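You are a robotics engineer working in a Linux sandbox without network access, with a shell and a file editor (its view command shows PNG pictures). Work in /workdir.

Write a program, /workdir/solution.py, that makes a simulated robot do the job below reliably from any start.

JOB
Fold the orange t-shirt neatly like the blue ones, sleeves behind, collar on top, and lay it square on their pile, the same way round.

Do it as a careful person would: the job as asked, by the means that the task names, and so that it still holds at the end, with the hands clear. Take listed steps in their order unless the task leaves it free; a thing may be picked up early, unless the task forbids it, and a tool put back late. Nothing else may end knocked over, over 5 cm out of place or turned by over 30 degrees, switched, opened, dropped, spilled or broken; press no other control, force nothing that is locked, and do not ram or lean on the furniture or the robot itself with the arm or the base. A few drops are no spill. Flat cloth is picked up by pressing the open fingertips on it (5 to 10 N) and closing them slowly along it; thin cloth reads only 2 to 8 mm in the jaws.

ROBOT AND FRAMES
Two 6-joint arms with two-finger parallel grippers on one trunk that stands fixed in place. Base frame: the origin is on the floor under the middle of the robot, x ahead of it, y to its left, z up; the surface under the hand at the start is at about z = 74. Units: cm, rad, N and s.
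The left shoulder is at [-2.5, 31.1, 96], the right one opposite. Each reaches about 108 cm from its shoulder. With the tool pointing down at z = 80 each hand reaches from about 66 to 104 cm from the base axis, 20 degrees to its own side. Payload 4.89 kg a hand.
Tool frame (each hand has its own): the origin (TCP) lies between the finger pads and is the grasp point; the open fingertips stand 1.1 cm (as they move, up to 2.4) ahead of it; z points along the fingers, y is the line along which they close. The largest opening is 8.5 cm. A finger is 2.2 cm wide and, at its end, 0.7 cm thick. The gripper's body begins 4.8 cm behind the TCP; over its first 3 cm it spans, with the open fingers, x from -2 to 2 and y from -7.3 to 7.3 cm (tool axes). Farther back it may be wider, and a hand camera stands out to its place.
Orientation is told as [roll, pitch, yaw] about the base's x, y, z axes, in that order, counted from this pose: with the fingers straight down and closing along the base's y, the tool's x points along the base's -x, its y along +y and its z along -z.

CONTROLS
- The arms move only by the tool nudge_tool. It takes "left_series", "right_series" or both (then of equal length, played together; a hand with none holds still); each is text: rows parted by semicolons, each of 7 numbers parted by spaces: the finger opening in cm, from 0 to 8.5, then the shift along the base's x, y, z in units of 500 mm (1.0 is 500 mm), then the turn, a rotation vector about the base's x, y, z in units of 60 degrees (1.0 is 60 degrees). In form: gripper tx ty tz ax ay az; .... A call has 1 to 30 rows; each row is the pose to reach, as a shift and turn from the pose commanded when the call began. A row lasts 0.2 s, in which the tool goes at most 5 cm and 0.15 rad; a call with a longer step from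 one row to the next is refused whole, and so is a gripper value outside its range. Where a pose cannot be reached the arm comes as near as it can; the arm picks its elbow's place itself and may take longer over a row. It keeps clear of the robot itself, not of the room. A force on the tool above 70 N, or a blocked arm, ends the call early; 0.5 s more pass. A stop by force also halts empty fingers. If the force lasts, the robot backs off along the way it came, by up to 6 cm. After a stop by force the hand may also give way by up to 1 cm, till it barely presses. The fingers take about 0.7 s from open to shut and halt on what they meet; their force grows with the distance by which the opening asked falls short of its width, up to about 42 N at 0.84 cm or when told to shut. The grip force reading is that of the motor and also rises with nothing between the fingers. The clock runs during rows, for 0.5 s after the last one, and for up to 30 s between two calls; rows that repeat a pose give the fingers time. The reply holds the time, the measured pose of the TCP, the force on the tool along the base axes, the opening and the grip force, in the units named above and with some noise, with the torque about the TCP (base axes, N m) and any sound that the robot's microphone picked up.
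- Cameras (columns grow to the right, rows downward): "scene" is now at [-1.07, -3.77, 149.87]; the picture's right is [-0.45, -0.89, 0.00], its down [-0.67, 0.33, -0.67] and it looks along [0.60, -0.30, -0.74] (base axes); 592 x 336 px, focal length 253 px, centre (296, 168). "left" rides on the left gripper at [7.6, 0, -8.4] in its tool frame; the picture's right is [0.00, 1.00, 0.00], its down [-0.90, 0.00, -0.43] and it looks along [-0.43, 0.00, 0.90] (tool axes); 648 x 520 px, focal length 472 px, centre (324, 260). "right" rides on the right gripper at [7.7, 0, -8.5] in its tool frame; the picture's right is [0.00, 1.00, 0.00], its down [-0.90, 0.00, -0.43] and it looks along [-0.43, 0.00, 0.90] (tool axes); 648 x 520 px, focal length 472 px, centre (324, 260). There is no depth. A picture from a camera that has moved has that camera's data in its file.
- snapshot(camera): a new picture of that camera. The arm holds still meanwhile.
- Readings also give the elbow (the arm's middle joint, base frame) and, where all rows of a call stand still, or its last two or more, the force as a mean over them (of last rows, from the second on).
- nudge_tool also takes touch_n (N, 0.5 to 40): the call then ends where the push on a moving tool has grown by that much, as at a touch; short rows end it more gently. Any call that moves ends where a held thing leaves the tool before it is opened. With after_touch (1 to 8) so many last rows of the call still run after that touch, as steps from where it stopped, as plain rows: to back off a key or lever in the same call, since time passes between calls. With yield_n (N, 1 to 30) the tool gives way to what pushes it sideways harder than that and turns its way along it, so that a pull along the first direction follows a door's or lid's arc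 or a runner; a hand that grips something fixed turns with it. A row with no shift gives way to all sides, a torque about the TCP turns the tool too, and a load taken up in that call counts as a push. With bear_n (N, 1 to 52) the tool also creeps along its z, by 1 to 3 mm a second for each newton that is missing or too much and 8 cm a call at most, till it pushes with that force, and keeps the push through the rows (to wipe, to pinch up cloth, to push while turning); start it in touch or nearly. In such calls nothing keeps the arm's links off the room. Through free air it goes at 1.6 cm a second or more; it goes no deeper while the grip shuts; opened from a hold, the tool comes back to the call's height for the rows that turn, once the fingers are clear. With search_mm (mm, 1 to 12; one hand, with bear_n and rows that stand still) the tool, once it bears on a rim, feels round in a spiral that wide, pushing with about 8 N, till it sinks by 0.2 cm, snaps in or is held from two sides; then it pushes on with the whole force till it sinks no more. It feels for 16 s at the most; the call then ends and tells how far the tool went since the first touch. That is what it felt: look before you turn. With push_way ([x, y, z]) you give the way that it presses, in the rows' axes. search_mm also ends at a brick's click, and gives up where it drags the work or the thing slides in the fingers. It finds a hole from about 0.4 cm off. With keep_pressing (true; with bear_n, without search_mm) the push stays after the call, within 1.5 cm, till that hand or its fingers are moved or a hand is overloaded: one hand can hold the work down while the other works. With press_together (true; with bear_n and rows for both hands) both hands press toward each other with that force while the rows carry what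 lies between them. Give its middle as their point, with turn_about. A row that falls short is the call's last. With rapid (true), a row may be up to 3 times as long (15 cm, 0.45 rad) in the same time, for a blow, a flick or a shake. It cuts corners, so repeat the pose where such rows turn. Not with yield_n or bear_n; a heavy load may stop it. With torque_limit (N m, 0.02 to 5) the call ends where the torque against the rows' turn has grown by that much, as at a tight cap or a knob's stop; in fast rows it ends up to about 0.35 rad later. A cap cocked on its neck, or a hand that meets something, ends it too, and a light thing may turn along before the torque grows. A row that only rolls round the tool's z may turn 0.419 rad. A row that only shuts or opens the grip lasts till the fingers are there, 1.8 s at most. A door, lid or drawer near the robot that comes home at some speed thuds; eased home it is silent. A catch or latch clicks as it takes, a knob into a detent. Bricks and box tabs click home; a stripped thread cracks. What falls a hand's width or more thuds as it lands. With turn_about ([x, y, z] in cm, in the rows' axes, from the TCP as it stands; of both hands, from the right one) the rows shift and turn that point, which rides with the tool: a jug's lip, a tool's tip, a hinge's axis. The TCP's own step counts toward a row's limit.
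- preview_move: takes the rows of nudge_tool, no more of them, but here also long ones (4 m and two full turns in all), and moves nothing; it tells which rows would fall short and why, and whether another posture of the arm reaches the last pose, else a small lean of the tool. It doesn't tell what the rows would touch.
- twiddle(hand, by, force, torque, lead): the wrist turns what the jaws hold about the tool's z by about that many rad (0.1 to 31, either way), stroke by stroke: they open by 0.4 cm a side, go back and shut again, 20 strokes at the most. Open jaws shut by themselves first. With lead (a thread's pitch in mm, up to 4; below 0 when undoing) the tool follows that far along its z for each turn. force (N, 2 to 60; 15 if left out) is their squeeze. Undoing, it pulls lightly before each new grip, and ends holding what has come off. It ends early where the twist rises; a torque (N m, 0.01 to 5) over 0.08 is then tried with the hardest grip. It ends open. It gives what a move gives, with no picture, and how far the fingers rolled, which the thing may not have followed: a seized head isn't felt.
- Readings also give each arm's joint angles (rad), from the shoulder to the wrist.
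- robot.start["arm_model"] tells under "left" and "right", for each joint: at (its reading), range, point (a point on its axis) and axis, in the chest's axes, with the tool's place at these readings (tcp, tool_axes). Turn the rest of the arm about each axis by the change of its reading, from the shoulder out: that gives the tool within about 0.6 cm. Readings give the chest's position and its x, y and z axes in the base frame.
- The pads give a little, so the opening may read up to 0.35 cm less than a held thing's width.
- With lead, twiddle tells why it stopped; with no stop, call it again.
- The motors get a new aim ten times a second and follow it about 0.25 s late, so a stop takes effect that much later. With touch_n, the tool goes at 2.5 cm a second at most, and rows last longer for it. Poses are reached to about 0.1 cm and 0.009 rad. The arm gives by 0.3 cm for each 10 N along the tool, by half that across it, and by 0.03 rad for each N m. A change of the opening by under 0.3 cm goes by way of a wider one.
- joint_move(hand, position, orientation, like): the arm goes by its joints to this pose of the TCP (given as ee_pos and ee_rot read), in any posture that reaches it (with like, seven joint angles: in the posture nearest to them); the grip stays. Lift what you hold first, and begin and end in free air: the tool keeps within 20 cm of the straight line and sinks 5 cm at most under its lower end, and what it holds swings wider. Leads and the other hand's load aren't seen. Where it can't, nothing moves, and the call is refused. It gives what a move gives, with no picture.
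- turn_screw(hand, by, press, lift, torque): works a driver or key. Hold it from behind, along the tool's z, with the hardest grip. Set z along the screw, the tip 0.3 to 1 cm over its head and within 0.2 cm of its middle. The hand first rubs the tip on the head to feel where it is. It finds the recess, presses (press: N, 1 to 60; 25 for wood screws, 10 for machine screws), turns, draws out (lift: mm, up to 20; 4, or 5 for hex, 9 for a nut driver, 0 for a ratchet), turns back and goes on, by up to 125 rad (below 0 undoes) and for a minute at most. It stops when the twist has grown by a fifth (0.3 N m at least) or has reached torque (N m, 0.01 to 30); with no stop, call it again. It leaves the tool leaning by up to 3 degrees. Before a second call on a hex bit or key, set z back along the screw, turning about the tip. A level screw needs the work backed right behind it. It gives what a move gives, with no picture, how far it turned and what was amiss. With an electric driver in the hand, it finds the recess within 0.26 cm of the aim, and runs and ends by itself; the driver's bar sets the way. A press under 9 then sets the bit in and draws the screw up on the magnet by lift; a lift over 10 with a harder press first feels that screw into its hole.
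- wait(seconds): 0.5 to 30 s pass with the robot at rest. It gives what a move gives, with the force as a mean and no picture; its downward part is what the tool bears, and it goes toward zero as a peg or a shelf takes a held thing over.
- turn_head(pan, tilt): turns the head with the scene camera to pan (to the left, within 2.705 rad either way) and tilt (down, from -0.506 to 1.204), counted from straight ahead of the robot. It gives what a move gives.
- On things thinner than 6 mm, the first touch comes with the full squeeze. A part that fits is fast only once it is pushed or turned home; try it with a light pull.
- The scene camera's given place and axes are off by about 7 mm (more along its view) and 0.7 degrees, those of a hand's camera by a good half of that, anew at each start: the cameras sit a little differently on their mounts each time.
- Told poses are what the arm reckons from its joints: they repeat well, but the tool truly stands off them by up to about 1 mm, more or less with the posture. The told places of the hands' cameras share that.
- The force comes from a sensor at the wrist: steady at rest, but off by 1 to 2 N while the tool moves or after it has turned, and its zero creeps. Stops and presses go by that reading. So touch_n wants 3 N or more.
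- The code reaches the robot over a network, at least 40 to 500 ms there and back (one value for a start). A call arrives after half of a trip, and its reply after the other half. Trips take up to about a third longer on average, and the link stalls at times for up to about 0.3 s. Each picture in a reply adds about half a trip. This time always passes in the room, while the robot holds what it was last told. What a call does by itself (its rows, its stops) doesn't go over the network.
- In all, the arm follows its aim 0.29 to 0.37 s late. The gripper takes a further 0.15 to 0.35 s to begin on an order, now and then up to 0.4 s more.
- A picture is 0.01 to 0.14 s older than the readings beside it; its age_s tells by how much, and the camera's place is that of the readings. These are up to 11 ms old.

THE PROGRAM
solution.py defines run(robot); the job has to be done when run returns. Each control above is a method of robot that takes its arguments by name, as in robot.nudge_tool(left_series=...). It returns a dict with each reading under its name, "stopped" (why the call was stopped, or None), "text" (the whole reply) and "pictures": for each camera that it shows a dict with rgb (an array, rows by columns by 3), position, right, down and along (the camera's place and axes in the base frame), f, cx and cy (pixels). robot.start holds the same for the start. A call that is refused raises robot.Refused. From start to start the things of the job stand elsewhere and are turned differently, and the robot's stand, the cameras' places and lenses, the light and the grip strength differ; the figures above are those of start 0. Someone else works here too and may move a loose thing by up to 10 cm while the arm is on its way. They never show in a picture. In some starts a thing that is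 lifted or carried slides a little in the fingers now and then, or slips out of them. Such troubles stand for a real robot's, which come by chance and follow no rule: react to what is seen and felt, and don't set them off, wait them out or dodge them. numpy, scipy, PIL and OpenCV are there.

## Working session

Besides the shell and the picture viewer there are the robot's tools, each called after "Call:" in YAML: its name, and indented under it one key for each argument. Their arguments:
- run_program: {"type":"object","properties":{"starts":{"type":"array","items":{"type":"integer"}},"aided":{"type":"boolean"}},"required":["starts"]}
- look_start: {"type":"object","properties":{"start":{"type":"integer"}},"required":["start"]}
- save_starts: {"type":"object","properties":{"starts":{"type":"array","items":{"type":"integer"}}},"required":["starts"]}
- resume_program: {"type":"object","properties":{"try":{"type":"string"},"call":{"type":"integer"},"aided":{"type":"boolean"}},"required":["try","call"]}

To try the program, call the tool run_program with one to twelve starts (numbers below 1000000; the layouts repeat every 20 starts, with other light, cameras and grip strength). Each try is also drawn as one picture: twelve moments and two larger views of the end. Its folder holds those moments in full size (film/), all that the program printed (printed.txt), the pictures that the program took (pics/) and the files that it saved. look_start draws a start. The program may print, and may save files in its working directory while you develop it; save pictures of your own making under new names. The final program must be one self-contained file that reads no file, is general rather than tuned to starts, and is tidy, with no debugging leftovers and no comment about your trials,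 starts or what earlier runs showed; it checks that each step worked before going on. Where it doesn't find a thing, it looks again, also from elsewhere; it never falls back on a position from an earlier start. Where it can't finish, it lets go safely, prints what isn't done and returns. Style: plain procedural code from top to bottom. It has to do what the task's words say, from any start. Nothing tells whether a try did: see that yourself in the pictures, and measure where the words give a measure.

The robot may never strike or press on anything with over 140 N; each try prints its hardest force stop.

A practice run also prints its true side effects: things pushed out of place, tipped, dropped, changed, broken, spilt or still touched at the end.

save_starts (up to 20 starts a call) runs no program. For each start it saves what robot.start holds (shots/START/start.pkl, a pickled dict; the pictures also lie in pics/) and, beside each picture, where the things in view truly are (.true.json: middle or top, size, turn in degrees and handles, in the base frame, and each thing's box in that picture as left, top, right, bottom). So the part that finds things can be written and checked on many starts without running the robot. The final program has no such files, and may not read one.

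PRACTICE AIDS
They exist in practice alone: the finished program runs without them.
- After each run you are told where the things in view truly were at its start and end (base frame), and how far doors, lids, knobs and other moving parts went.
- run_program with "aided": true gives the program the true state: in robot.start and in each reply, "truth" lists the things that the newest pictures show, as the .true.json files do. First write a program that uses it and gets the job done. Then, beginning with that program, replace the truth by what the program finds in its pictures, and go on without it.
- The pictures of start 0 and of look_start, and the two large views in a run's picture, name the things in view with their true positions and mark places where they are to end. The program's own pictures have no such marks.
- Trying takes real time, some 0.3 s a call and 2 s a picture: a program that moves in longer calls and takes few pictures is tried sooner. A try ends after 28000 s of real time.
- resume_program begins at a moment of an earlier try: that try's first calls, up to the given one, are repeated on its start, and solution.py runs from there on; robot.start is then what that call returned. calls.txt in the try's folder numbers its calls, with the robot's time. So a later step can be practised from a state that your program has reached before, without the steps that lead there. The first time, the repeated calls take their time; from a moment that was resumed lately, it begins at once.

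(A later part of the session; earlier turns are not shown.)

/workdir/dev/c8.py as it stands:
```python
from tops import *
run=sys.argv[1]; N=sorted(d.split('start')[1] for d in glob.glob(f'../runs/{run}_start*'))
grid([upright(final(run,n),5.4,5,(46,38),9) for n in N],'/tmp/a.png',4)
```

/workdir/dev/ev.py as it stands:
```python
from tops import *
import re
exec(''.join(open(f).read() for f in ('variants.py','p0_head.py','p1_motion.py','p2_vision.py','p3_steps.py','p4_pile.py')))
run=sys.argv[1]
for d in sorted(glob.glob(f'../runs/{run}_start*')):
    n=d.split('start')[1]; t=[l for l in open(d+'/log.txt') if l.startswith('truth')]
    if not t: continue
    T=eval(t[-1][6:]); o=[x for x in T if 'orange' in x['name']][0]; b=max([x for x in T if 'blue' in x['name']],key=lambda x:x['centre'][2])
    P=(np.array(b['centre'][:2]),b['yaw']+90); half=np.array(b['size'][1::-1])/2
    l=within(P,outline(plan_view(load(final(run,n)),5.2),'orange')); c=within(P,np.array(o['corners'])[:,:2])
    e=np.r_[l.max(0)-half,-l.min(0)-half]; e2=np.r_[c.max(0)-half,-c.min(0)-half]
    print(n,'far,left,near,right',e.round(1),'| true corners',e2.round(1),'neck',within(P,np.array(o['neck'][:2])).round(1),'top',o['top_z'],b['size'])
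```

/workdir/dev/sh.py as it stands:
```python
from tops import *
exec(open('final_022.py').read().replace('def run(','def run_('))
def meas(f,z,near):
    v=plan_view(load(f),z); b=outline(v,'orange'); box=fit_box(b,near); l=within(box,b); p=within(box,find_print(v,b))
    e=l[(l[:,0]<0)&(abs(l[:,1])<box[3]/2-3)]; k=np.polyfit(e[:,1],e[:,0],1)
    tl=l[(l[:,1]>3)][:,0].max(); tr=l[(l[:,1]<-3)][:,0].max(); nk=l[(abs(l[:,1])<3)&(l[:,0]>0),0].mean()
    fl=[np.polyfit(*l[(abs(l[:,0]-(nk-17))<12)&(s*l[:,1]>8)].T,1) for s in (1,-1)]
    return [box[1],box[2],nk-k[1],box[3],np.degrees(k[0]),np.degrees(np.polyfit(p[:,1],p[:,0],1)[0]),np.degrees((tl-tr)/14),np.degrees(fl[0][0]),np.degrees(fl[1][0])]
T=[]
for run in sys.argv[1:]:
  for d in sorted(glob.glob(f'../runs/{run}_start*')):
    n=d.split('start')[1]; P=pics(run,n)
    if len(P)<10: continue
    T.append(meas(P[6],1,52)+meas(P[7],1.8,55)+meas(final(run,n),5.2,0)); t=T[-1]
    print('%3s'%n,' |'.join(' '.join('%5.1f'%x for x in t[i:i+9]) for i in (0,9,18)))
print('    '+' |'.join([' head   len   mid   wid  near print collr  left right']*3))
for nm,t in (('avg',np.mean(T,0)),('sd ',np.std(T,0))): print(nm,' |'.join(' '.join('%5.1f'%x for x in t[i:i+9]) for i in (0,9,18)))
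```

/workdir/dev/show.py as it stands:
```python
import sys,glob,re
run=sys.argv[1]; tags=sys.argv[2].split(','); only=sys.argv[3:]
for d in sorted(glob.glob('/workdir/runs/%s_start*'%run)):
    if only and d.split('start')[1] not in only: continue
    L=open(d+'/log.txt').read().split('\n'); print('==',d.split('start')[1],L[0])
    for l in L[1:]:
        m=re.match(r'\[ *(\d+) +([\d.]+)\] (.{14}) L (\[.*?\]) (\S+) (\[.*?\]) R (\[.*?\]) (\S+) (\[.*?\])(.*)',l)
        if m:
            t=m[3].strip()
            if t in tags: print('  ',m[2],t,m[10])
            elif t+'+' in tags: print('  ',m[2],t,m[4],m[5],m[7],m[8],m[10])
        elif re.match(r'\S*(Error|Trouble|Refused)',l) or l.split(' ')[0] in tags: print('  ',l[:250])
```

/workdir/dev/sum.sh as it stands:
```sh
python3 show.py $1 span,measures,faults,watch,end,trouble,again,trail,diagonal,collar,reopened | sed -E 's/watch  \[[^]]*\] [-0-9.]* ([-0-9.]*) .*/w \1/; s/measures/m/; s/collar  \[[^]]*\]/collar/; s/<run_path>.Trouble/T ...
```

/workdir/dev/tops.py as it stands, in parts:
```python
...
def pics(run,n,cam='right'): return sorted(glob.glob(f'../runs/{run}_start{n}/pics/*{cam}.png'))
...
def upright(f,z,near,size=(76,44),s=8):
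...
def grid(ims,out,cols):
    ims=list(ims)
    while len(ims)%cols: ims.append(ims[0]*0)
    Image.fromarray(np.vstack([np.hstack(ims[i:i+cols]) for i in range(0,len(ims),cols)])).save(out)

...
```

Call:
run_program:
  starts: [40,42,45,48,52,53,54,55,56,57,58,59]
  aided: true

```text
start 40: the program ran to its end; ended at 404 s after 158 calls; force stops 0; side effects: none; picture: runs/023_start40/film.png
truly, at the start (base frame, cm): orange t-shirt middle [54.3, -30.1, 78.4], its own corners (two of the hem, then the upper outer ends) [[44.9, -29.7, 74.4], [55.6, -28.4, 74.2], [44.6, -41.8, 75.2], [48.3, -23.3, 74.1]], the middle of its top edge [64.9, -34.8, 74.4], 12% lying open; green rag middle [67.7, 2.6, 76.1], its own corners [[68.2, 8.7, 74.2], [59.5, 5.1, 74.2], [75.1, 4.7, 76.4], [77.9, 3.9, 74.1]], 24% lying open
truly, at the end (base frame, cm): orange t-shirt middle [72.7, -32.5, 75.0], its own corners (two of the hem, then the upper outer ends) [[62.8, -36.6, 74.2], [84.5, -70.1, 74.2], [41.6, -39.6, 74.4], [73.9, -15.9, 77.7]], the middle of its top edge [61.1, -7.5, 74.2], 55% lying open; rusty roadside barrier middle [65.5, 31.3, 75.2], turned -86.0 degrees
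Opening the shirt again: the shirt's end is not in sight
Opening the shirt again: the shirt hangs doubled up
Opening the shirt again: the right hand holds no cloth
The shirt lies folded on the pile.

start 42: the program ran to its end; ended at 375 s after 149 calls; force stops 0; side effects: none; picture: runs/023_start42/film.png
truly, at the start (base frame, cm): orange t-shirt middle [59.8, -34.7, 78.4], its own corners (two of the hem, then the upper outer ends) [[50.4, -35.8, 74.5], [60.9, -32.8, 74.2], [52.1, -47.8, 75.2], [52.8, -28.9, 74.1]], the middle of its top edge [71.0, -37.7, 74.4], 12% lying open; green rag middle [72.7, 2.6, 76.1], its own corners [[73.2, 8.7, 74.2], [64.5, 5.1, 74.2], [80.1, 4.7, 76.4], [82.9, 3.9, 74.1]], 24% lying open; folded blue t-shirt middle [58.2, -85.6, 76.9], turned -94.0 degrees; folded blue t-shirt middle [59.8, -85.8, 74.9], turned -96.0 degrees
truly, at the end (base frame, cm): orange t-shirt middle [47.5, -42.5, 77.9], its own corners (two of the hem, then the upper outer ends) [[40.6, -34.2, 74.5], [53.8, -36.5, 74.1], [53.9, -43.0, 74.8], [52.1, -41.7, 82.3]], the middle of its top edge [48.7, -42.5, 77.4], 14% lying open
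Opening the shirt again: the shirt's end is not in sight
Opening the shirt again: the shirt's end is not in sight
Opening the shirt again: the shirt's end is not in sight
Opening the shirt again: the shirt's end is not in sight
The shirt lies folded on the pile.

start 45: the program ran to its end; ended at 362 s after 131 calls; force stops 1, the hardest at 79 N; side effects: work tee is still touched; picture: runs/023_start45/film.png
truly, at the start (base frame, cm): orange t-shirt middle [54.7, -27.7, 78.4], its own corners (two of the hem, then the upper outer ends) [[45.3, -27.3, 74.4], [56.0, -26.0, 74.2], [45.0, -39.4, 75.2], [48.7, -20.9, 74.1]], the middle of its top edge [65.3, -32.4, 74.4], 12% lying open; folded blue t-shirt middle [53.6, -69.4, 76.9], turned -100.0 degrees; folded blue t-shirt middle [55.1, -69.2, 74.9], turned -102.0 degrees; green rag middle [67.7, 12.6, 76.1], its own corners [[68.1, 18.7, 74.2], [59.5, 15.1, 74.2], [75.1, 14.7, 76.4], [77.9, 13.9, 74.1]], 24% lying open
truly, at the end (base frame, cm): orange t-shirt middle [35.7, 5.5, 100.4], its own corners (two of the hem, then the upper outer ends) [[48.8, 3.3, 74.2], [31.6, 4.1, 74.3], [34.7, 17.5, 108.1], [34.7, 8.8, 122.1]], the middle of its top edge [35.9, 14.8, 107.5], 11% lying open
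Opening the shirt again: the shirt hangs doubled up
Opening the shirt again: stopped in row 15 (right hand): the held thing left the tool; the commanded pose is now the measured one
The shirt lies folded on the pile.

start 48: the program ran to its end; ended at 360 s after 149 calls; force stops 0; side effects: none; picture: runs/023_start48/film.png
truly, at the start (base frame, cm): orange t-shirt middle [48.2, -32.2, 78.4], its own corners (two of the hem, then the upper outer ends) [[38.8, -33.2, 74.4], [49.2, -30.3, 74.2], [40.3, -45.2, 75.2], [41.2, -26.3, 74.1]], the middle of its top edge [59.3, -35.3, 74.4], 12% lying open; green rag middle [57.7, 7.6, 76.1], its own corners [[58.1, 13.7, 74.2], [49.5, 10.1, 74.2], [65.1, 9.7, 76.4], [67.9, 8.9, 74.1]], 24% lying open; folded blue t-shirt middle [41.5, -84.5, 76.9], turned -95.0 degrees
truly, at the end (base frame, cm): orange t-shirt middle [39.5, -35.7, 77.9], its own corners (two of the hem, then the upper outer ends) [[33.3, -38.3, 74.6], [32.6, -33.7, 74.1], [37.7, -37.0, 74.1], [41.7, -36.3, 79.7]], the middle of its top edge [44.2, -35.2, 75.3], 14% lying open; rusty roadside barrier middle [55.5, 36.3, 75.2], turned -86.0 degrees; green rag middle [57.7, 7.6, 76.1], its own corners [[58.1, 13.7, 74.2], [49.5, 10.1, 74.2], [65.2, 9.7, 76.4], [67.9, 8.9, 74.1]], 24% lying open
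Opening the shirt again: the shirt's end is not in sight
Opening the shirt again: the shirt's end is not in sight
Opening the shirt again: the shirt's end is not in sight
Opening the shirt again: the shirt's end is not in sight
The shirt lies folded on the pile.

start 52: the program ran to its end; ended at 343 s after 125 calls; force stops 0; side effects: none; picture: runs/023_start52/film.png
truly, at the start (base frame, cm): orange t-shirt middle [55.7, -36.8, 78.4], its own corners (two of the hem, then the upper outer ends) [[46.3, -35.6, 74.4], [57.1, -35.2, 74.2], [45.1, -47.7, 75.2], [50.3, -29.5, 74.1]], the middle of its top edge [65.8, -42.3, 74.4], 12% lying open; green rag middle [67.7, 2.6, 76.1], its own corners [[68.2, 8.7, 74.2], [59.5, 5.1, 74.2], [75.1, 4.7, 76.4], [77.9, 3.9, 74.1]], 24% lying open
truly, at the end (base frame, cm): orange t-shirt middle [49.5, -37.3, 78.0], its own corners (two of the hem, then the upper outer ends) [[46.0, -43.7, 80.0], [50.0, -47.7, 74.2], [38.4, -43.0, 79.0], [56.3, -33.9, 74.1]], the middle of its top edge [48.5, -47.6, 77.6], 12% lying open; rusty roadside barrier middle [65.5, 31.3, 75.2], turned -86.0 degrees
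Opening the shirt again: the shirt's end is not in sight
Opening the shirt again: the shirt's end is not in sight
The shirt lies folded on the pile.

start 53: the program ran to its end; ended at 480 s after 165 calls; force stops 0; side effects: none; picture: runs/023_start53/film.png
truly, at the start (base frame, cm): orange t-shirt middle [61.6, -23.8, 78.4], its own corners (two of the hem, then the upper outer ends) [[52.6, -20.9, 74.4], [63.3, -22.5, 74.2], [49.2, -32.5, 75.2], [57.6, -15.6, 74.1]], the middle of its top edge [70.6, -31.1, 74.4], 12% lying open; green rag middle [77.7, 7.6, 76.1], its own corners [[78.2, 13.6, 74.2], [69.5, 10.1, 74.2], [85.2, 9.7, 76.4], [87.9, 8.8, 74.1]], 24% lying open; folded blue t-shirt middle [61.2, -76.5, 76.9], turned -93.0 degrees; folded blue t-shirt middle [62.9, -76.6, 74.9], turned -96.0 degrees
truly, at the end (base frame, cm): orange t-shirt middle [84.0, -29.6, 75.1], its own corners (two of the hem, then the upper outer ends) [[92.9, -7.3, 81.6], [74.7, -15.6, 74.2], [94.4, -62.6, 75.5], [56.9, -13.5, 74.1]], the middle of its top edge [69.2, -49.3, 74.2], 52% lying open
Opening the shirt again: the shirt's end is not in sight
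Opening the shirt again: the left hand holds no cloth
The shirt lies folded on the pile.

start 54: the program ran to its end; ended at 465 s after 161 calls; force stops 0; side effects: none; picture: runs/023_start54/film.png
truly, at the start (base frame, cm): orange t-shirt middle [60.5, -29.4, 78.4], its own corners (two of the hem, then the upper outer ends) [[51.1, -28.8, 74.4], [61.9, -27.7, 74.2], [50.6, -40.9, 75.2], [54.7, -22.4, 74.1]], the middle of its top edge [71.0, -34.3, 74.4], 12% lying open; green rag middle [72.7, 2.6, 76.1], its own corners [[73.2, 8.7, 74.2], [64.5, 5.1, 74.2], [80.1, 4.7, 76.4], [82.9, 3.9, 74.1]], 24% lying open; folded blue t-shirt middle [56.5, -83.9, 76.9], turned -85.0 degrees; folded blue t-shirt middle [58.0, -82.8, 74.9], turned -87.0 degrees
truly, at the end (base frame, cm): orange t-shirt middle [54.0, -38.4, 77.6], its own corners (two of the hem, then the upper outer ends) [[40.7, -38.9, 74.7], [54.2, -44.1, 85.0], [58.4, -18.2, 74.7], [46.0, -41.8, 79.0]], the middle of its top edge [54.5, -42.4, 75.0], 16% lying open
Opening the shirt again: the shirt hangs doubled up
The shirt lies folded on the pile.

start 55: the program ran to its end; ended at 394 s after 151 calls; force stops 0; side effects: none; picture: runs/023_start55/film.png
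truly, at the start (base frame, cm): orange t-shirt middle [58.3, -43.0, 78.4], its own corners (two of the hem, then the upper outer ends) [[48.9, -41.9, 74.4], [59.7, -41.3, 74.2], [47.8, -54.0, 75.2], [52.7, -35.8, 74.1]], the middle of its top edge [68.5, -48.4, 74.4], 12% lying open; green rag middle [72.7, -2.4, 76.1], its own corners [[73.2, 3.7, 74.2], [64.5, 0.1, 74.2], [80.2, -0.3, 76.4], [82.9, -1.1, 74.1]], 24% lying open
truly, at the end (base frame, cm): orange t-shirt middle [79.0, -40.5, 75.5], its own corners (two of the hem, then the upper outer ends) [[75.3, -19.4, 75.0], [59.6, -26.9, 75.3], [76.0, -75.9, 74.8], [67.1, -29.8, 74.1]], the middle of its top edge [81.1, -47.1, 78.1], 30% lying open
Opening the shirt again: the shirt's end is not in sight
Opening the shirt again: the shirt's end is not in sight
The shirt lies folded on the pile.

start 56: the program ran to its end; ended at 457 s after 162 calls; force stops 0; side effects: none; picture: runs/023_start56/film.png
truly, at the start (base frame, cm): orange t-shirt middle [47.7, -31.2, 78.4], its own corners (two of the hem, then the upper outer ends) [[38.2, -31.6, 74.4], [48.8, -29.3, 74.2], [39.1, -43.7, 75.2], [41.1, -24.9, 74.1]], the middle of its top edge [58.6, -34.9, 74.4], 12% lying open; green rag middle [62.7, 7.6, 76.1], its own corners [[63.1, 13.7, 74.2], [54.5, 10.1, 74.2], [70.1, 9.7, 76.4], [72.9, 8.9, 74.1]], 24% lying open; folded blue t-shirt middle [46.3, -84.4, 76.9], turned -96.0 degrees; folded blue t-shirt middle [47.9, -84.7, 74.9], turned -99.0 degrees
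truly, at the end (base frame, cm): orange t-shirt middle [46.4, -34.3, 77.9], its own corners (two of the hem, then the upper outer ends) [[37.6, -34.6, 76.2], [45.0, -30.5, 74.1], [41.5, -36.1, 74.1], [46.6, -44.9, 74.1]], the middle of its top edge [44.4, -37.0, 79.5], 14% lying open; rusty roadside barrier middle [60.5, 36.3, 75.2], turned -86.0 degrees; green rag middle [62.9, 7.5, 75.8], its own corners [[63.0, 14.0, 74.1], [54.1, 10.1, 74.2], [74.4, 4.1, 74.7], [72.9, 9.7, 74.1]], 27% lying open
Opening the shirt again: the shirt hangs doubled up
Opening the shirt again: the shirt's end is not in sight
The shirt lies folded on the pile.

start 57: the program ran to its end; ended at 469 s after 162 calls; force stops 0; side effects: none; picture: runs/023_start57/film.png
truly, at the start (base frame, cm): orange t-shirt middle [47.4, -27.0, 78.4], its own corners (two of the hem, then the upper outer ends) [[38.0, -26.1, 74.4], [48.8, -25.3, 74.2], [37.2, -38.2, 75.2], [41.7, -19.9, 74.1]], the middle of its top edge [57.7, -32.2, 74.4], 12% lying open; green rag middle [62.7, 7.6, 76.1], its own corners [[63.1, 13.7, 74.2], [54.5, 10.1, 74.2], [70.1, 9.7, 76.4], [72.9, 8.9, 74.1]], 24% lying open; folded blue t-shirt middle [48.5, -79.7, 76.9], turned -99.0 degrees
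truly, at the end (base frame, cm): orange t-shirt middle [36.4, -35.5, 79.0], its own corners (two of the hem, then the upper outer ends) [[29.1, -34.7, 74.2], [32.0, -36.5, 74.1], [30.9, -32.8, 74.1], [34.9, -41.9, 74.1]], the middle of its top edge [37.1, -43.7, 78.1], 11% lying open; rusty roadside barrier middle [60.5, 36.3, 75.2], turned -86.0 degrees; green rag middle [62.8, 7.4, 75.8], its own corners [[63.0, 13.9, 74.2], [54.4, 10.1, 74.2], [74.1, 3.9, 74.9], [73.0, 9.7, 74.1]], 26% lying open
Opening the shirt again: the shirt's end is not in sight
Opening the shirt again: the shirt's end is not in sight
The shirt lies folded on the pile.

start 58: the program ran to its end; ended at 390 s after 153 calls; force stops 0; side effects: none; picture: runs/023_start58/film.png
truly, at the start (base frame, cm): orange t-shirt middle [51.5, -38.4, 78.4], its own corners (two of the hem, then the upper outer ends) [[42.0, -38.0, 74.4], [52.8, -36.7, 74.2], [41.8, -50.1, 75.2], [45.5, -31.6, 74.1]], the middle of its top edge [62.1, -43.1, 74.4], 12% lying open; green rag middle [62.7, 2.6, 76.1], its own corners [[63.2, 8.7, 74.2], [54.5, 5.1, 74.2], [70.1, 4.7, 76.4], [72.9, 3.9, 74.1]], 24% lying open
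truly, at the end (base frame, cm): orange t-shirt middle [67.8, -35.5, 74.8], its own corners (two of the hem, then the upper outer ends) [[72.3, -13.5, 74.8], [56.8, -27.1, 75.8], [68.6, -69.1, 75.7], [43.0, -15.0, 74.1]], the middle of its top edge [47.3, -49.3, 74.2], 58% lying open; rusty roadside barrier middle [60.5, 31.3, 75.2], turned -86.0 degrees; green rag middle [62.9, 3.3, 75.9], its own corners [[63.2, 10.3, 74.1], [54.5, 5.1, 74.2], [71.5, 4.9, 76.4], [73.0, 4.4, 74.1]], 25% lying open
Opening the shirt again: the shirt's end is not in sight
Opening the shirt again: the shirt's end is not in sight
The shirt lies folded on the pile.

start 59: the program ran to its end; ended at 417 s after 158 calls; force stops 0; side effects: none; picture: runs/023_start59/film.png
truly, at the start (base frame, cm): orange t-shirt middle [60.7, -33.5, 78.4], its own corners (two of the hem, then the upper outer ends) [[51.4, -31.8, 74.4], [62.2, -31.9, 74.2], [49.5, -43.8, 75.2], [55.7, -25.9, 74.1]], the middle of its top edge [70.5, -39.6, 74.4], 12% lying open; folded blue t-shirt middle [63.2, -80.6, 76.9], turned -85.0 degrees; folded blue t-shirt middle [64.7, -79.5, 74.9], turned -87.0 degrees; green rag middle [77.7, 2.6, 76.1], its own corners [[78.2, 8.6, 74.2], [69.5, 5.1, 74.2], [85.2, 4.7, 76.4], [87.9, 3.8, 74.1]], 24% lying open
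truly, at the end (base frame, cm): orange t-shirt middle [52.0, -42.3, 78.5], its own corners (two of the hem, then the upper outer ends) [[49.5, -27.9, 74.7], [55.1, -37.4, 74.2], [64.2, -33.7, 76.1], [50.9, -39.4, 82.5]], the middle of its top edge [49.3, -39.4, 80.4], 14% lying open
Opening the shirt again: the shirt's end is not in sight
Opening the shirt again: the shirt's end is not in sight
Opening the shirt again: the shirt's end is not in sight
Opening the shirt again: the shirt's end is not in sight
The shirt lies folded on the pile.
```

```bash
cd /workdir/dev; cp final_022.py ../solution.py; python3 show.py 023 hem,span,faults,trouble,again,collar,reopened,diagonal | sed -E 's/ \[[-0-9., ]*\]//; s/<run_path>.Trouble/T T/; s/[{}'"'"']//g' | grep -v '^ *faults$' | awk '/^==/{printf "\n%s\n",$0;next}{$1=($1=="faults"?"F":"");printf "%s |",substr($0,1,70)}'; python3 sh.py 023; python3 ev.py 023; python3 c8.py 023
```

```text
== 40 40 skew: 3.5, d: 2.6, hs: -0.4, shear: 1.5, sweep: 1.7, far: 5.5, hang: 73
 collar -56.6 17.3 422.3 False | diagonal 70.1 | collar -140.5 1.4 1697.0 False | hem scene 8.4 39.5 | hem scene 6.8 40.6 | hem right 7.8 41.2 | span 4.4 | again | collar 102.5 7.8 519.5 False | trouble the shirts end is not in sight | collar 116.9 21.7 428.2 False | trouble the shirt hangs doubled up | collar 142.6 16.8 490.4 False | trouble the right hand holds no cloth | collar 136.2 6.3 626.7 False | diagonal 73.4 | collar 69.5 9.4 1951.0 False | T: the shirt does not open out | trouble |
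== 42 42 skew: 0, d: 2.6, hs: 1.1, shear: 0, sweep: 1.7, far: 5.5, hang: 73
 collar -51.3 17.2 415.2 False | diagonal 75.8 | collar -141.0 2.5 1803.8 False | hem scene 8.7 38.1 | hem scene 9.3 40.8 | hem right 8.7 40.2 | span 7.1 | again | collar 80.7 10.6 656.3 False | trouble the shirts end is not in sight | collar 28.1 22.2 401.8 False | trouble the shirts end is not in sight | collar -121.2 28.2 366.1 False | trouble the shirts end is not in sight | collar 37.5 24.8 373.6 False | trouble the shirts end is not in sight | collar -137.8 23.9 437.1 False | T: the shirt does not open out | trouble |
== 45 45 skew: 3.5, d: 1.3, hs: 1.1, shear: 1.5, sweep: 1, far: 4.5, hang: 73
 collar -56.3 17.3 423.4 False | diagonal 71.3 | collar -141.8 1.7 1759.5 False | hem scene 1.8 42.1 | hem scene 3.0 40.2 | hem right 5.6 40.5 | span 5.8 |F [the collar is off the middle] | again | collar -62.4 15.5 372.4 False | trouble the shirt hangs doubled up | collar 4.2 16.2 471.7 False | trouble stopped in row 15 (right hand): the held thing left the tool; | T: stopped in row 6 (left hand): the force on the tool passed its lim | trouble |
== 48 48 skew: 0, d: 2.6, hs: -0.4, shear: 1.5, sweep: 1.7, far: 5.5, hang: 68
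 collar -48.3 19.8 394.3 False | diagonal 73.9 | collar -141.3 1.9 1863.2 False | hem scene 5.6 37.2 | hem scene 2.7 38.1 | hem right 5.6 38.8 | span 6.4 | again | collar 85.5 11.0 532.6 False | trouble the shirts end is not in sight | collar 127.1 23.8 338.1 False | trouble the shirts end is not in sight | collar -0.6 31.9 326.0 False | trouble the shirts end is not in sight | collar -29.2 29.9 372.5 False | trouble the shirts end is not in sight | collar -37.4 21.8 459.1 False | T: the shirt does not open out | trouble |
== 52 52 skew: 0, d: 1.3, hs: 1.1, shear: 0, sweep: 1.7, far: 5.5, hang: 73
 collar -63.0 17.3 422.1 False | diagonal 75.0 | collar -140.7 2.7 1968.0 False | hem scene 6.8 37.8 | hem scene 7.9 38.0 | hem right 7.5 40.6 | span 7.0 | T: the left hand fell short | trouble | again | collar -48.4 10.0 497.3 False | trouble the shirts end is not in sight | collar 135.5 7.7 570.7 False | diagonal 72.9 | collar 149.7 6.3 1801.3 False | diagonal 68.2 | collar -154.0 5.9 1463.5 False | trouble the shirts end is not in sight | collar -51.5 15.9 404.8 False | T: the shirt does not open out | trouble |
== 53 53 skew: 0, d: 1.3, hs: -0.4, shear: 1.5, sweep: 1, far: 4.5, hang: 73
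 collar -67.5 15.5 458.7 False | diagonal 69.9 | collar -137.3 1.5 1941.1 False | hem scene 1.2 41.4 | hem scene 1.8 42.0 | hem right 5.0 43.6 | span 3.3 | again | collar -62.8 18.6 383.0 False | trouble the shirts end is not in sight | collar -175.4 28.0 440.6 False | diagonal 65.7 | collar 177.0 12.1 1325.1 False | trouble the left hand holds no cloth | collar -7.4 8.0 671.2 False | diagonal 72.4 | collar -139.3 3.6 1832.3 False | reopened |
== 54 54 skew: 3.5, d: 1.3, hs: -0.4, shear: 0, sweep: 1.7, far: 5.5, hang: 68
 collar -58.0 15.3 440.8 False | diagonal 75.4 | collar -140.0 2.6 1998.2 False | hem scene 1.5 38.9 | hem scene 2.3 39.6 | hem right 6.0 41.5 | span 5.7 |F [something sticks out] | again | collar -47.5 9.5 772.4 False | diagonal 67.1 | collar 10.7 6.6 1805.6 False | diagonal 68.7 | collar 122.5 8.5 1463.7 False | diagonal 67.9 | collar 138.0 9.2 1460.0 False | trouble the shirt hangs doubled up | collar 152.1 12.0 519.0 False | T: the shirt does not open out | trouble |
== 55 55 skew: 3.5, d: 2.6, hs: -0.4, shear: 0, sweep: 1, far: 4.5, hang: 73
 collar -64.8 16.7 426.6 False | diagonal 74.0 | collar -142.4 2.2 1774.8 False | hem scene 10.1 36.8 | hem scene 8.6 36.6 | hem right 4.1 40.2 | span 7.1 | again | collar 85.8 9.0 625.7 False | trouble the shirts end is not in sight | collar -14.4 25.8 381.4 False | trouble the shirts end is not in sight | collar 126.8 18.6 452.9 False | diagonal 74.4 | collar 132.5 7.8 2053.7 False | diagonal 74.0 | collar 4.9 10.0 1007.8 False | T: the shirt does not open out | trouble |
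== 56 56 skew: 3.5, d: 2.6, hs: 1.1, shear: 0, sweep: 1, far: 4.5, hang: 68
 collar -51.4 19.2 412.9 False | diagonal 69.3 | collar -143.5 1.8 1681.2 False | hem scene 5.0 37.8 | hem scene 4.0 38.8 | hem right 7.8 40.1 | span 3.6 | again | collar -47.2 6.6 568.3 False | diagonal 73.6 | collar 76.6 15.2 1681.8 False | trouble the shirt hangs doubled up | collar -42.2 6.4 684.0 False | diagonal 67.9 | collar -151.8 6.1 1350.6 False | trouble the shirts end is not in sight | collar -172.6 24.9 459.6 False | T: the shirt does not open out | trouble |
== 57 57 skew: 0, d: 2.6, hs: 1.1, shear: 1.5, sweep: 1, far: 4.5, hang: 68
 collar -56.0 19.0 412.2 False | diagonal 72.6 | collar -137.7 1.8 1925.0 False | hem scene 8.7 38.4 | hem scene 8.7 40.0 | hem right 11.4 41.5 | span 4.7 | again | collar 121.6 9.3 432.0 False | diagonal 68.4 | collar 122.3 8.2 1343.2 False | diagonal 66.2 | collar 9.3 9.4 1231.4 False | trouble the shirts end is not in sight | collar -175.4 26.8 373.0 False | trouble the shirts end is not in sight | collar 84.3 33.6 329.9 False | T: the shirt does not open out | trouble |
== 58 58 skew: 3.5, d: 1.3, hs: 1.1, shear: 1.5, sweep: 1.7, far: 5.5, hang: 68
 collar -59.3 19.1 404.3 False | diagonal 71.3 | collar -139.1 1.7 1831.2 False | hem scene 1.1 40.3 | hem scene 1.8 40.2 | hem right 6.3 42.4 | span 3.8 | again | collar 93.5 8.5 810.3 False | trouble the shirts end is not in sight | collar -127.3 20.6 381.5 False | trouble the shirts end is not in sight | collar -39.0 19.4 408.2 False | diagonal 63.7 | collar -81.1 8.3 2340.6 False | diagonal 69.1 | collar -153.8 6.5 1981.6 False | T: the shirt does not open out | trouble |
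== 59 59 skew: 0, d: 1.3, hs: -0.4, shear: 0, sweep: 1, far: 4.5, hang: 68
 collar -64.6 16.1 431.8 False | diagonal 69.6 | collar -141.7 1.8 1733.7 False | hem scene 2.9 42.8 | hem scene 3.4 43.1 | hem right 6.5 44.4 | span 4.6 | again | collar 112.5 24.0 399.5 False | trouble the shirts end is not in sight | collar 130.6 23.1 439.7 False | trouble the shirts end is not in sight | collar 112.5 23.0 413.0 False | trouble the shirts end is not in sight | collar 127.2 20.1 418.4 False | trouble the shirts end is not in sight | collar -49.5 22.9 442.4 False | T: the shirt does not open out | trouble | 40  53.9  68.5  66.6  25.5  -3.7   2.6  -2.4   1.8   0.6 | 51.7  36.7  35.0  28.0  -4.1   1.2  -3.2   0.5  -0.9 |  8.3  36.7  35.5  29.2   1.3   4.1   1.2   1.4  -1.8
 42  60.0  68.2  65.8  24.3  -1.3   4.7   3.5   2.2   2.9 | 63.4  36.6  34.9  25.2   3.2   5.1   3.2  -3.2   4.1 | -5.8  38.3  36.4  25.8   6.1   6.8   4.7  -2.1   2.9
 45  50.2  70.2  66.6  25.2 -10.7  -3.7  -5.4   1.7   1.7 | 47.5  36.3  33.8  28.4  -4.6  -5.6  -7.2  -1.5   1.3 |-13.9  35.9  34.5  29.4  -0.0  -1.5  -2.6  -0.7   0.3
 48  48.8  68.4  66.1  26.6  -0.1   3.3   3.1   2.1   0.7 | 48.8  37.1  35.0  29.8   1.8   3.2   3.1   0.8  -0.8 | -6.0  38.3  35.6  30.1   5.4   4.1   4.8   0.4  -0.4
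40 far,left,near,right [ 0.5  1.2 -1.   1.1] | true corners [-2.8 -1.5 -1.2  0.8] neck [18.3 -0.7] top 81.6 [28.6, 37.2, 2.0]
42 far,left,near,right [-0.7 -1.   1.8  0. ] | true corners [-1.8 -0.9  0.1 -1.4] neck [17.9 -2.9] top 81.7 [28.6, 37.2, 2.0]
45 far,left,near,right [-1.   1.1 -0.2  0.6] | true corners [-3.2  1.3 -0.6  0.2] neck [17.2 -1.6] top 81.7 [28.6, 37.2, 2.0]
48 far,left,near,right [-0.5  1.1  1.7  1.1] | true corners [-3.2  0.7  0.4 -0.4] neck [17.2 -0. ] top 81.5 [28.6, 37.2, 2.0]
53 far,left,near,right [-1.1  2.1 -0.2  0.3] | true corners [-4.9  1.  -0.6 -0.7] neck [16.  -0.5] top 82.3 [28.6, 37.2, 2.0]
54 far,left,near,right [ 1.   1.2 -0.4  1.8] | true corners [-2.6 -1.3 -0.7  1. ] neck [17.7 -2.4] top 83.1 [28.6, 37.2, 2.0]
55 far,left,near,right [-0.   1.5  0.4 -0. ] | true corners [-2.7 -0.5 -0.1 -1. ] neck [17.8 -2.5] top 82.2 [28.6, 37.2, 2.0]
56 far,left,near,right [ 0.9  1.4 -1.4  1.9] | true corners [-1.9  2.1 -1.2  0.8] neck [18.5  2.2] top 81.6 [28.6, 37.2, 2.0]
57 far,left,near,right [-1.3  1.7  0.6  0.1] | true corners [-5.   0.4 -0.6  0.7] neck [16.9  2.8] top 81.6 [28.6, 37.2, 2.0]
58 far,left,near,right [ 0.3  1.6 -1.1  0.6] | true corners [-3.5  2.7 -0.7  0.1] neck [18.4  0.3] top 81.8 [28.6, 37.2, 2.0]
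59 far,left,near,right [-1.9  0.7  0.1 -0.9] | true corners [-3.7 -0.7 -0.8 -1.9] neck [15.9  0.1] top 81.5 [28.6, 37.2, 2.0]Traceback (most recent call last):
  File "/workdir/dev/sh.py", line 14, in <module>
    T.append(meas(P[6],1,52)+meas(P[7],1.8,55)+meas(final(run,n),5.2,0)); t=T[-1]
                                               ~~~~^^^^^^^^^^^^^^^^^^^^
  File "/workdir/dev/sh.py", line 4, in meas
    v=plan_view(load(f),z); b=outline(v,'orange'); box=fit_box(b,near); l=within(box,b); p=within(box,find_print(v,b))
                                                                                           ~~~~~~^^^^^^^^^^^^^^^^^^^^^
  File "<string>", line 75, in within
TypeError: unsupported operand type(s) for -: 'NoneType' and 'float'
```

View /tmp/a.png

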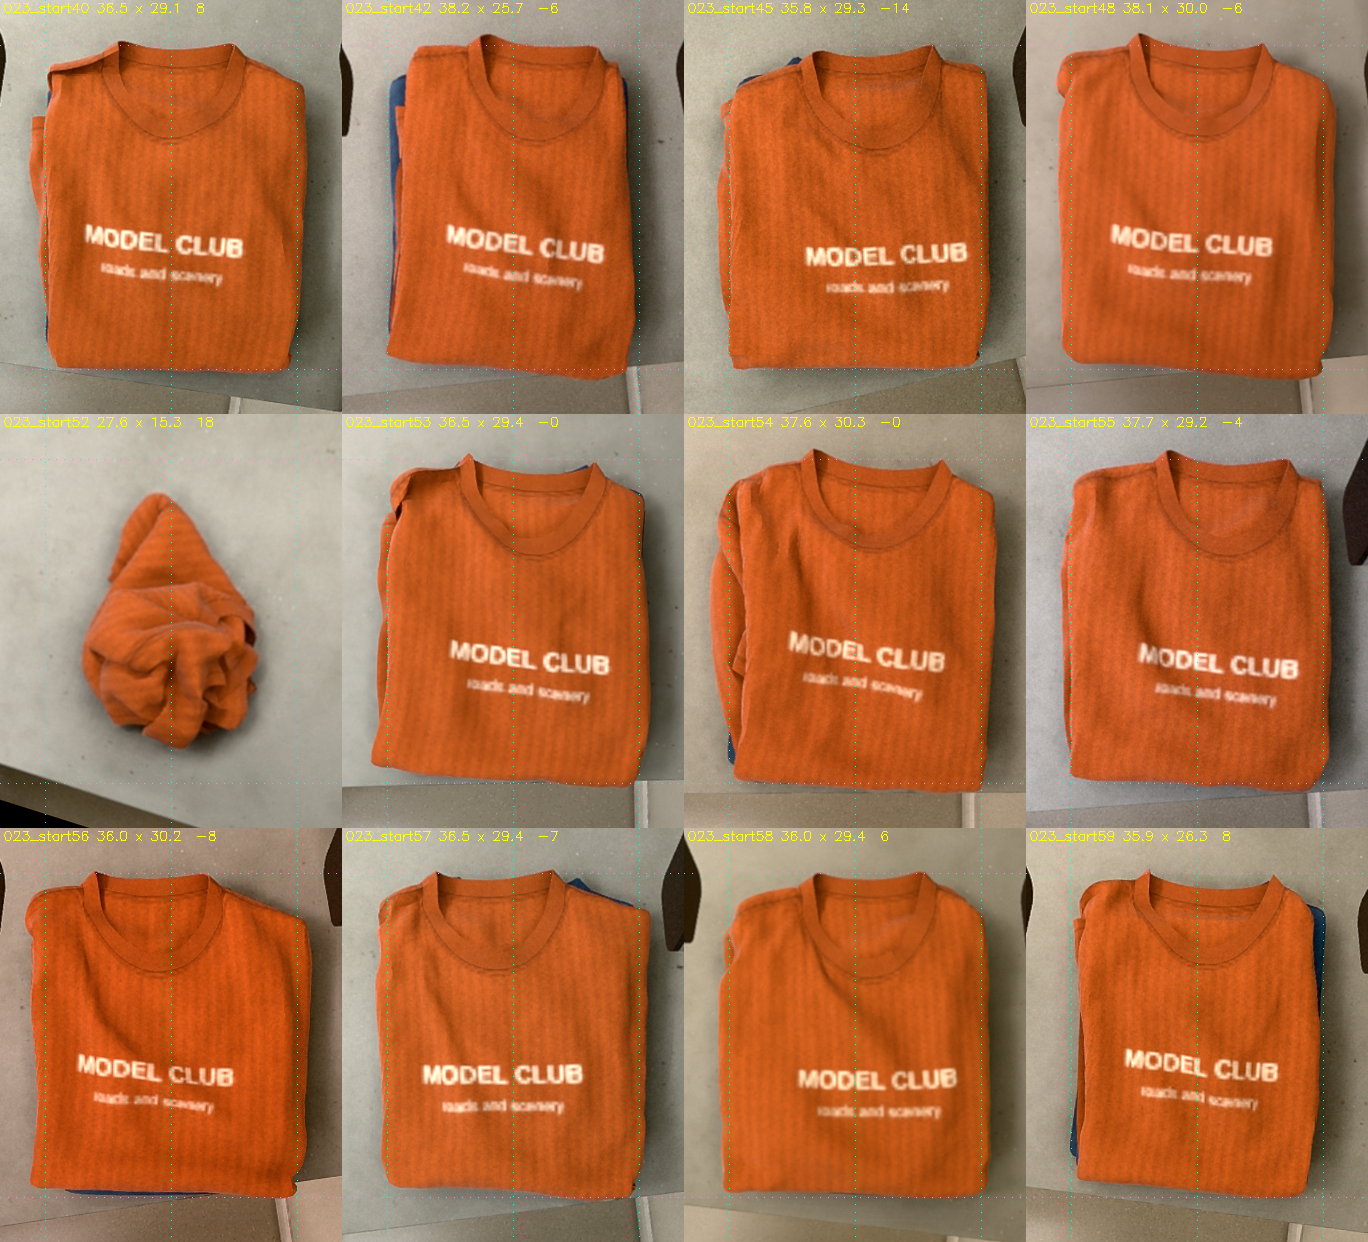

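```bash
cd /workdir/dev; sed -i "s/if len(P)<10: continue/if len(P)<10 or (os.path.exists(d+'\/log.txt') and not os.path.exists(d+'\/final.pkl')): continue/" sh.py; python3 sh.py 023; grep -A12 "\] span" ../runs/023_start52/log.txt | cut -c1-420 | head -5; grep -B14 "passed its" ../runs/023_start45/log.txt | cut -c1-200 | tail -16; python3 - <<'E'
from tops import *
N=[40,42,45,48,53,54,55,56,57,58,59]
grid([upright(pics('023',n)[6],1.0,52,(84,46),5) for n in N]+[upright(pics('021',54)[6],1.0,52,(84,46),5)],'/tmp/a.png',6)
ims=[]
for n in (42,59):
    for f in sorted(glob.glob(f'../runs/023_start{n}/pics/*png'))[-13:-5]:
        ims.append(cv2.resize(np.array(Image.open(f).convert('RGB')),(330,230),interpolation=cv2.INTER_AREA))
grid(ims,'/tmp/b.png',4)
E
```

```text
 40  53.9  68.5  66.6  25.5  -3.7   2.6  -2.4   1.8   0.6 | 51.7  36.7  35.0  28.0  -4.1   1.2  -3.2   0.5  -0.9 |  8.3  36.7  35.5  29.2   1.3   4.1   1.2   1.4  -1.8
 42  60.0  68.2  65.8  24.3  -1.3   4.7   3.5   2.2   2.9 | 63.4  36.6  34.9  25.2   3.2   5.1   3.2  -3.2   4.1 | -5.8  38.3  36.4  25.8   6.1   6.8   4.7  -2.1   2.9
 45  50.2  70.2  66.6  25.2 -10.7  -3.7  -5.4   1.7   1.7 | 47.5  36.3  33.8  28.4  -4.6  -5.6  -7.2  -1.5   1.3 |-13.9  35.9  34.5  29.4  -0.0  -1.5  -2.6  -0.7   0.3
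 48  48.8  68.4  66.1  26.6  -0.1   3.3   3.1   2.1   0.7 | 48.8  37.1  35.0  29.8   1.8   3.2   3.1   0.8  -0.8 | -6.0  38.3  35.6  30.1   5.4   4.1   4.8   0.4  -0.4
 53  62.7  69.5  66.1  26.7  -7.3   2.9   2.9   0.4   1.1 | 63.7  35.2  33.3  28.7  -0.6   2.5   0.6  -0.5   0.6 | -0.1  36.6  34.1  29.5   3.9   6.1   4.0  -1.2   2.2
 54  61.2  69.5  66.8  25.4   1.7   5.8   1.8   8.5   1.4 | 61.9  36.7  35.0  29.8  -1.3   2.9   0.4  -1.0  -0.6 | -0.2  37.6  35.7  30.5   3.2   8.4   4.7   0.8  -2.4
 55  62.6  68.7  67.1  25.7   4.0   2.6   0.3   5.2   3.2 | 63.1  36.5  35.3  28.6  -0.5   4.9   1.1  -0.8   0.4 | -4.4  37.7  36.0  29.3   3.4   5.7   3.3  -1.1   0.4
 56  49.2  68.8  67.3  27.7  -3.3   1.2   0.9   4.0   2.6 | 52.4  36.1  34.6  30.5  -0.5  -0.1   1.5   2.6  -2.4 | -8.4  36.2  34.8  30.4   2.1   5.3   1.0   2.1  -1.4
 57  49.9  69.8  67.5  26.2  -6.6  -4.5  -4.2   2.6   2.5 | 52.2  35.3  34.0  29.4   1.7  -2.0  -4.7   1.6  -1.5 | -6.6  36.6  34.8  29.5   4.4   0.2  -1.1   1.6  -1.4
 58  52.6  69.9  66.9  27.6  -8.8  -0.9  -1.9  -1.3  -1.2 | 51.8  36.3  33.9  29.2  -2.9  -3.1  -5.4  -1.7   1.0 |  6.4  36.2  34.8  29.5   2.2   1.4  -1.3  -1.4   1.0
 59  65.1  68.1  65.4  25.0  -1.2   2.3  -0.5   1.7   2.6 | 67.0  35.1  33.0  25.9   2.2   2.2  -0.9  -1.5   1.5 |  8.1  36.0  33.5  26.4   5.6   5.6   2.5  -0.3   0.5
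     head   len   mid   wid  near print collr  left right | head   len   mid   wid  near print collr  left right | head   len   mid   wid  near print collr  left right
avg  56.0  69.1  66.6  26.0  -3.4   1.5  -0.2   2.6   1.7 | 56.7  36.2  34.3  28.5  -0.5   1.0  -1.0  -0.4   0.2 | -2.1  36.9  35.1  29.1   3.4   4.2   1.9  -0.0   0.0
sd    6.0   0.7   0.6   1.0   4.3   3.1   2.9   2.5   1.2 |  6.8   0.7   0.7   1.5   2.5   3.2   3.4   1.6   1.7 |  6.9   0.9   0.8   1.4   1.8   2.9   2.5   1.3   1.6
[ 2243 111.2] span           L [66.0, -4.1, 126.0] 0.20 [-1.6, -1.1, -0.5] R [29.8, -59.6, 125.7] 0.28 [0.8, 1.5, -0.7] 7.0
[ 2370 126.0] strip          L [40.0, 24.0, 106.0] 8.53 [-0.2, 0.5, -0.5] R [38.0, -36.0, 144.5] 8.53 [-0.4, 2.6, -0.8] [60.1, -39.0] 57.5 68.9 25.1
[ 2370 126.0] measures       L [40.0, 24.0, 106.0] 8.53 [-0.2, 0.5, -0.5] R [38.0, -36.0, 144.5] 8.53 [-0.4, 2.6, -0.8] 1.4 -1.0 2.6 -2.2 17.1
faults []
clock: 133.1 left_ee_pos: [51.28, -36.01, 81.89] left_ee_rot: [-0.007, -0.007, -0.567] left_contact_force: [0.3, 0.8, -0.5] left_moment: [-0.12, 0.05, 0.01] left_width: 6.0 left_grip_force: 0.0 left_joint angles: [0.895, 1.227, 0.0, 0.454, 1.689, 1.566, 0.326] left_elbow: [30.48, 10.4, 110.3] left h [51.3, -36.0, 75.0]
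[ 4901 316.4] put down       L [40.0, 24.0, 105.9] 8.51 [0.4, -0.5, -0.9] R [46.4, -31.7, 91.1] 6.04 [-1.2, -0.1, 0.0]
[ 4928 320.0] collar         L [40.0, 24.0, 106.0] 8.51 [-0.1, 0.5, -0.3] R [38.0, -36.0, 144.6] 8.51 [-2.5, -0.5, 0.2] [54.2, -26.3] 4.2 16.2 471.7 False
[ 5114 331.1] pinch          L [40.0, 24.0, 106.0] 8.51 [0.3, 0.5, -0.4] R [50.8, -19.9, 74.2] 0.84 [0.4, 0.8, 10.3] 0.7
[ 5436 340.4] trail          L [47.4, 5.6, 104.1] 8.51 [-0.3, -0.2, 1.3] R [52.3, -48.5, 121.6] 0.76 [-2.3, 0.9, -1.7] [0.8, -31.3]
[ 5641 351.1] pinch          L [51.5, -28.5, 75.0] 0.87 [0.4, -3.1, 9.9] R [52.3, -48.4, 121.6] 0.76 [-2.6, 1.7, -3.6] 2.6
[ 5781 355.6] trouble        L [35.1, 9.0, 121.6] 0.76 [-0.9, -28.5, 0.1] R [35.4, -53.5, 121.9] 0.00 [0.0, 27.7, -0.7] stopped in row 15 (right hand): the held thing left the tool; the commanded pose
 in put_down
    travel({"left": [parked()]} if hand == "right" else {"right": [pose("right", (38, left - 78), 50, 0)]})
    ~~~~~~^^^^^^^^^^^^^^^^^^^^^^^^^^^^^^^^^^^^^^^^^^^^^^^^^^^^^^^^^^^^^^^^^^^^^^^^^^^^^^^^^^^^^^^^^^^^^^^^^
  File "solution.py", line 195, in travel
    play({hand: poses[1:] + poses[-1:] * rest for hand, poses in rows.items()}, **options)
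    ~~~~^^^^^^^^^^^^^^^^^^^^^^^^^^^^^^^^^^^^^^^^^^^^^^^^^^^^^^^^^^^^^^^^^^^^^^^^^^^^^^^^^^
  File "solution.py", line 177, in play
    raise Trouble(stopped)
<run_path>.Trouble: stopped in row 6 (left hand): the force on the tool passed its limit at 79 N (the readings are from after the stop); the commanded pose is now the measured one
```

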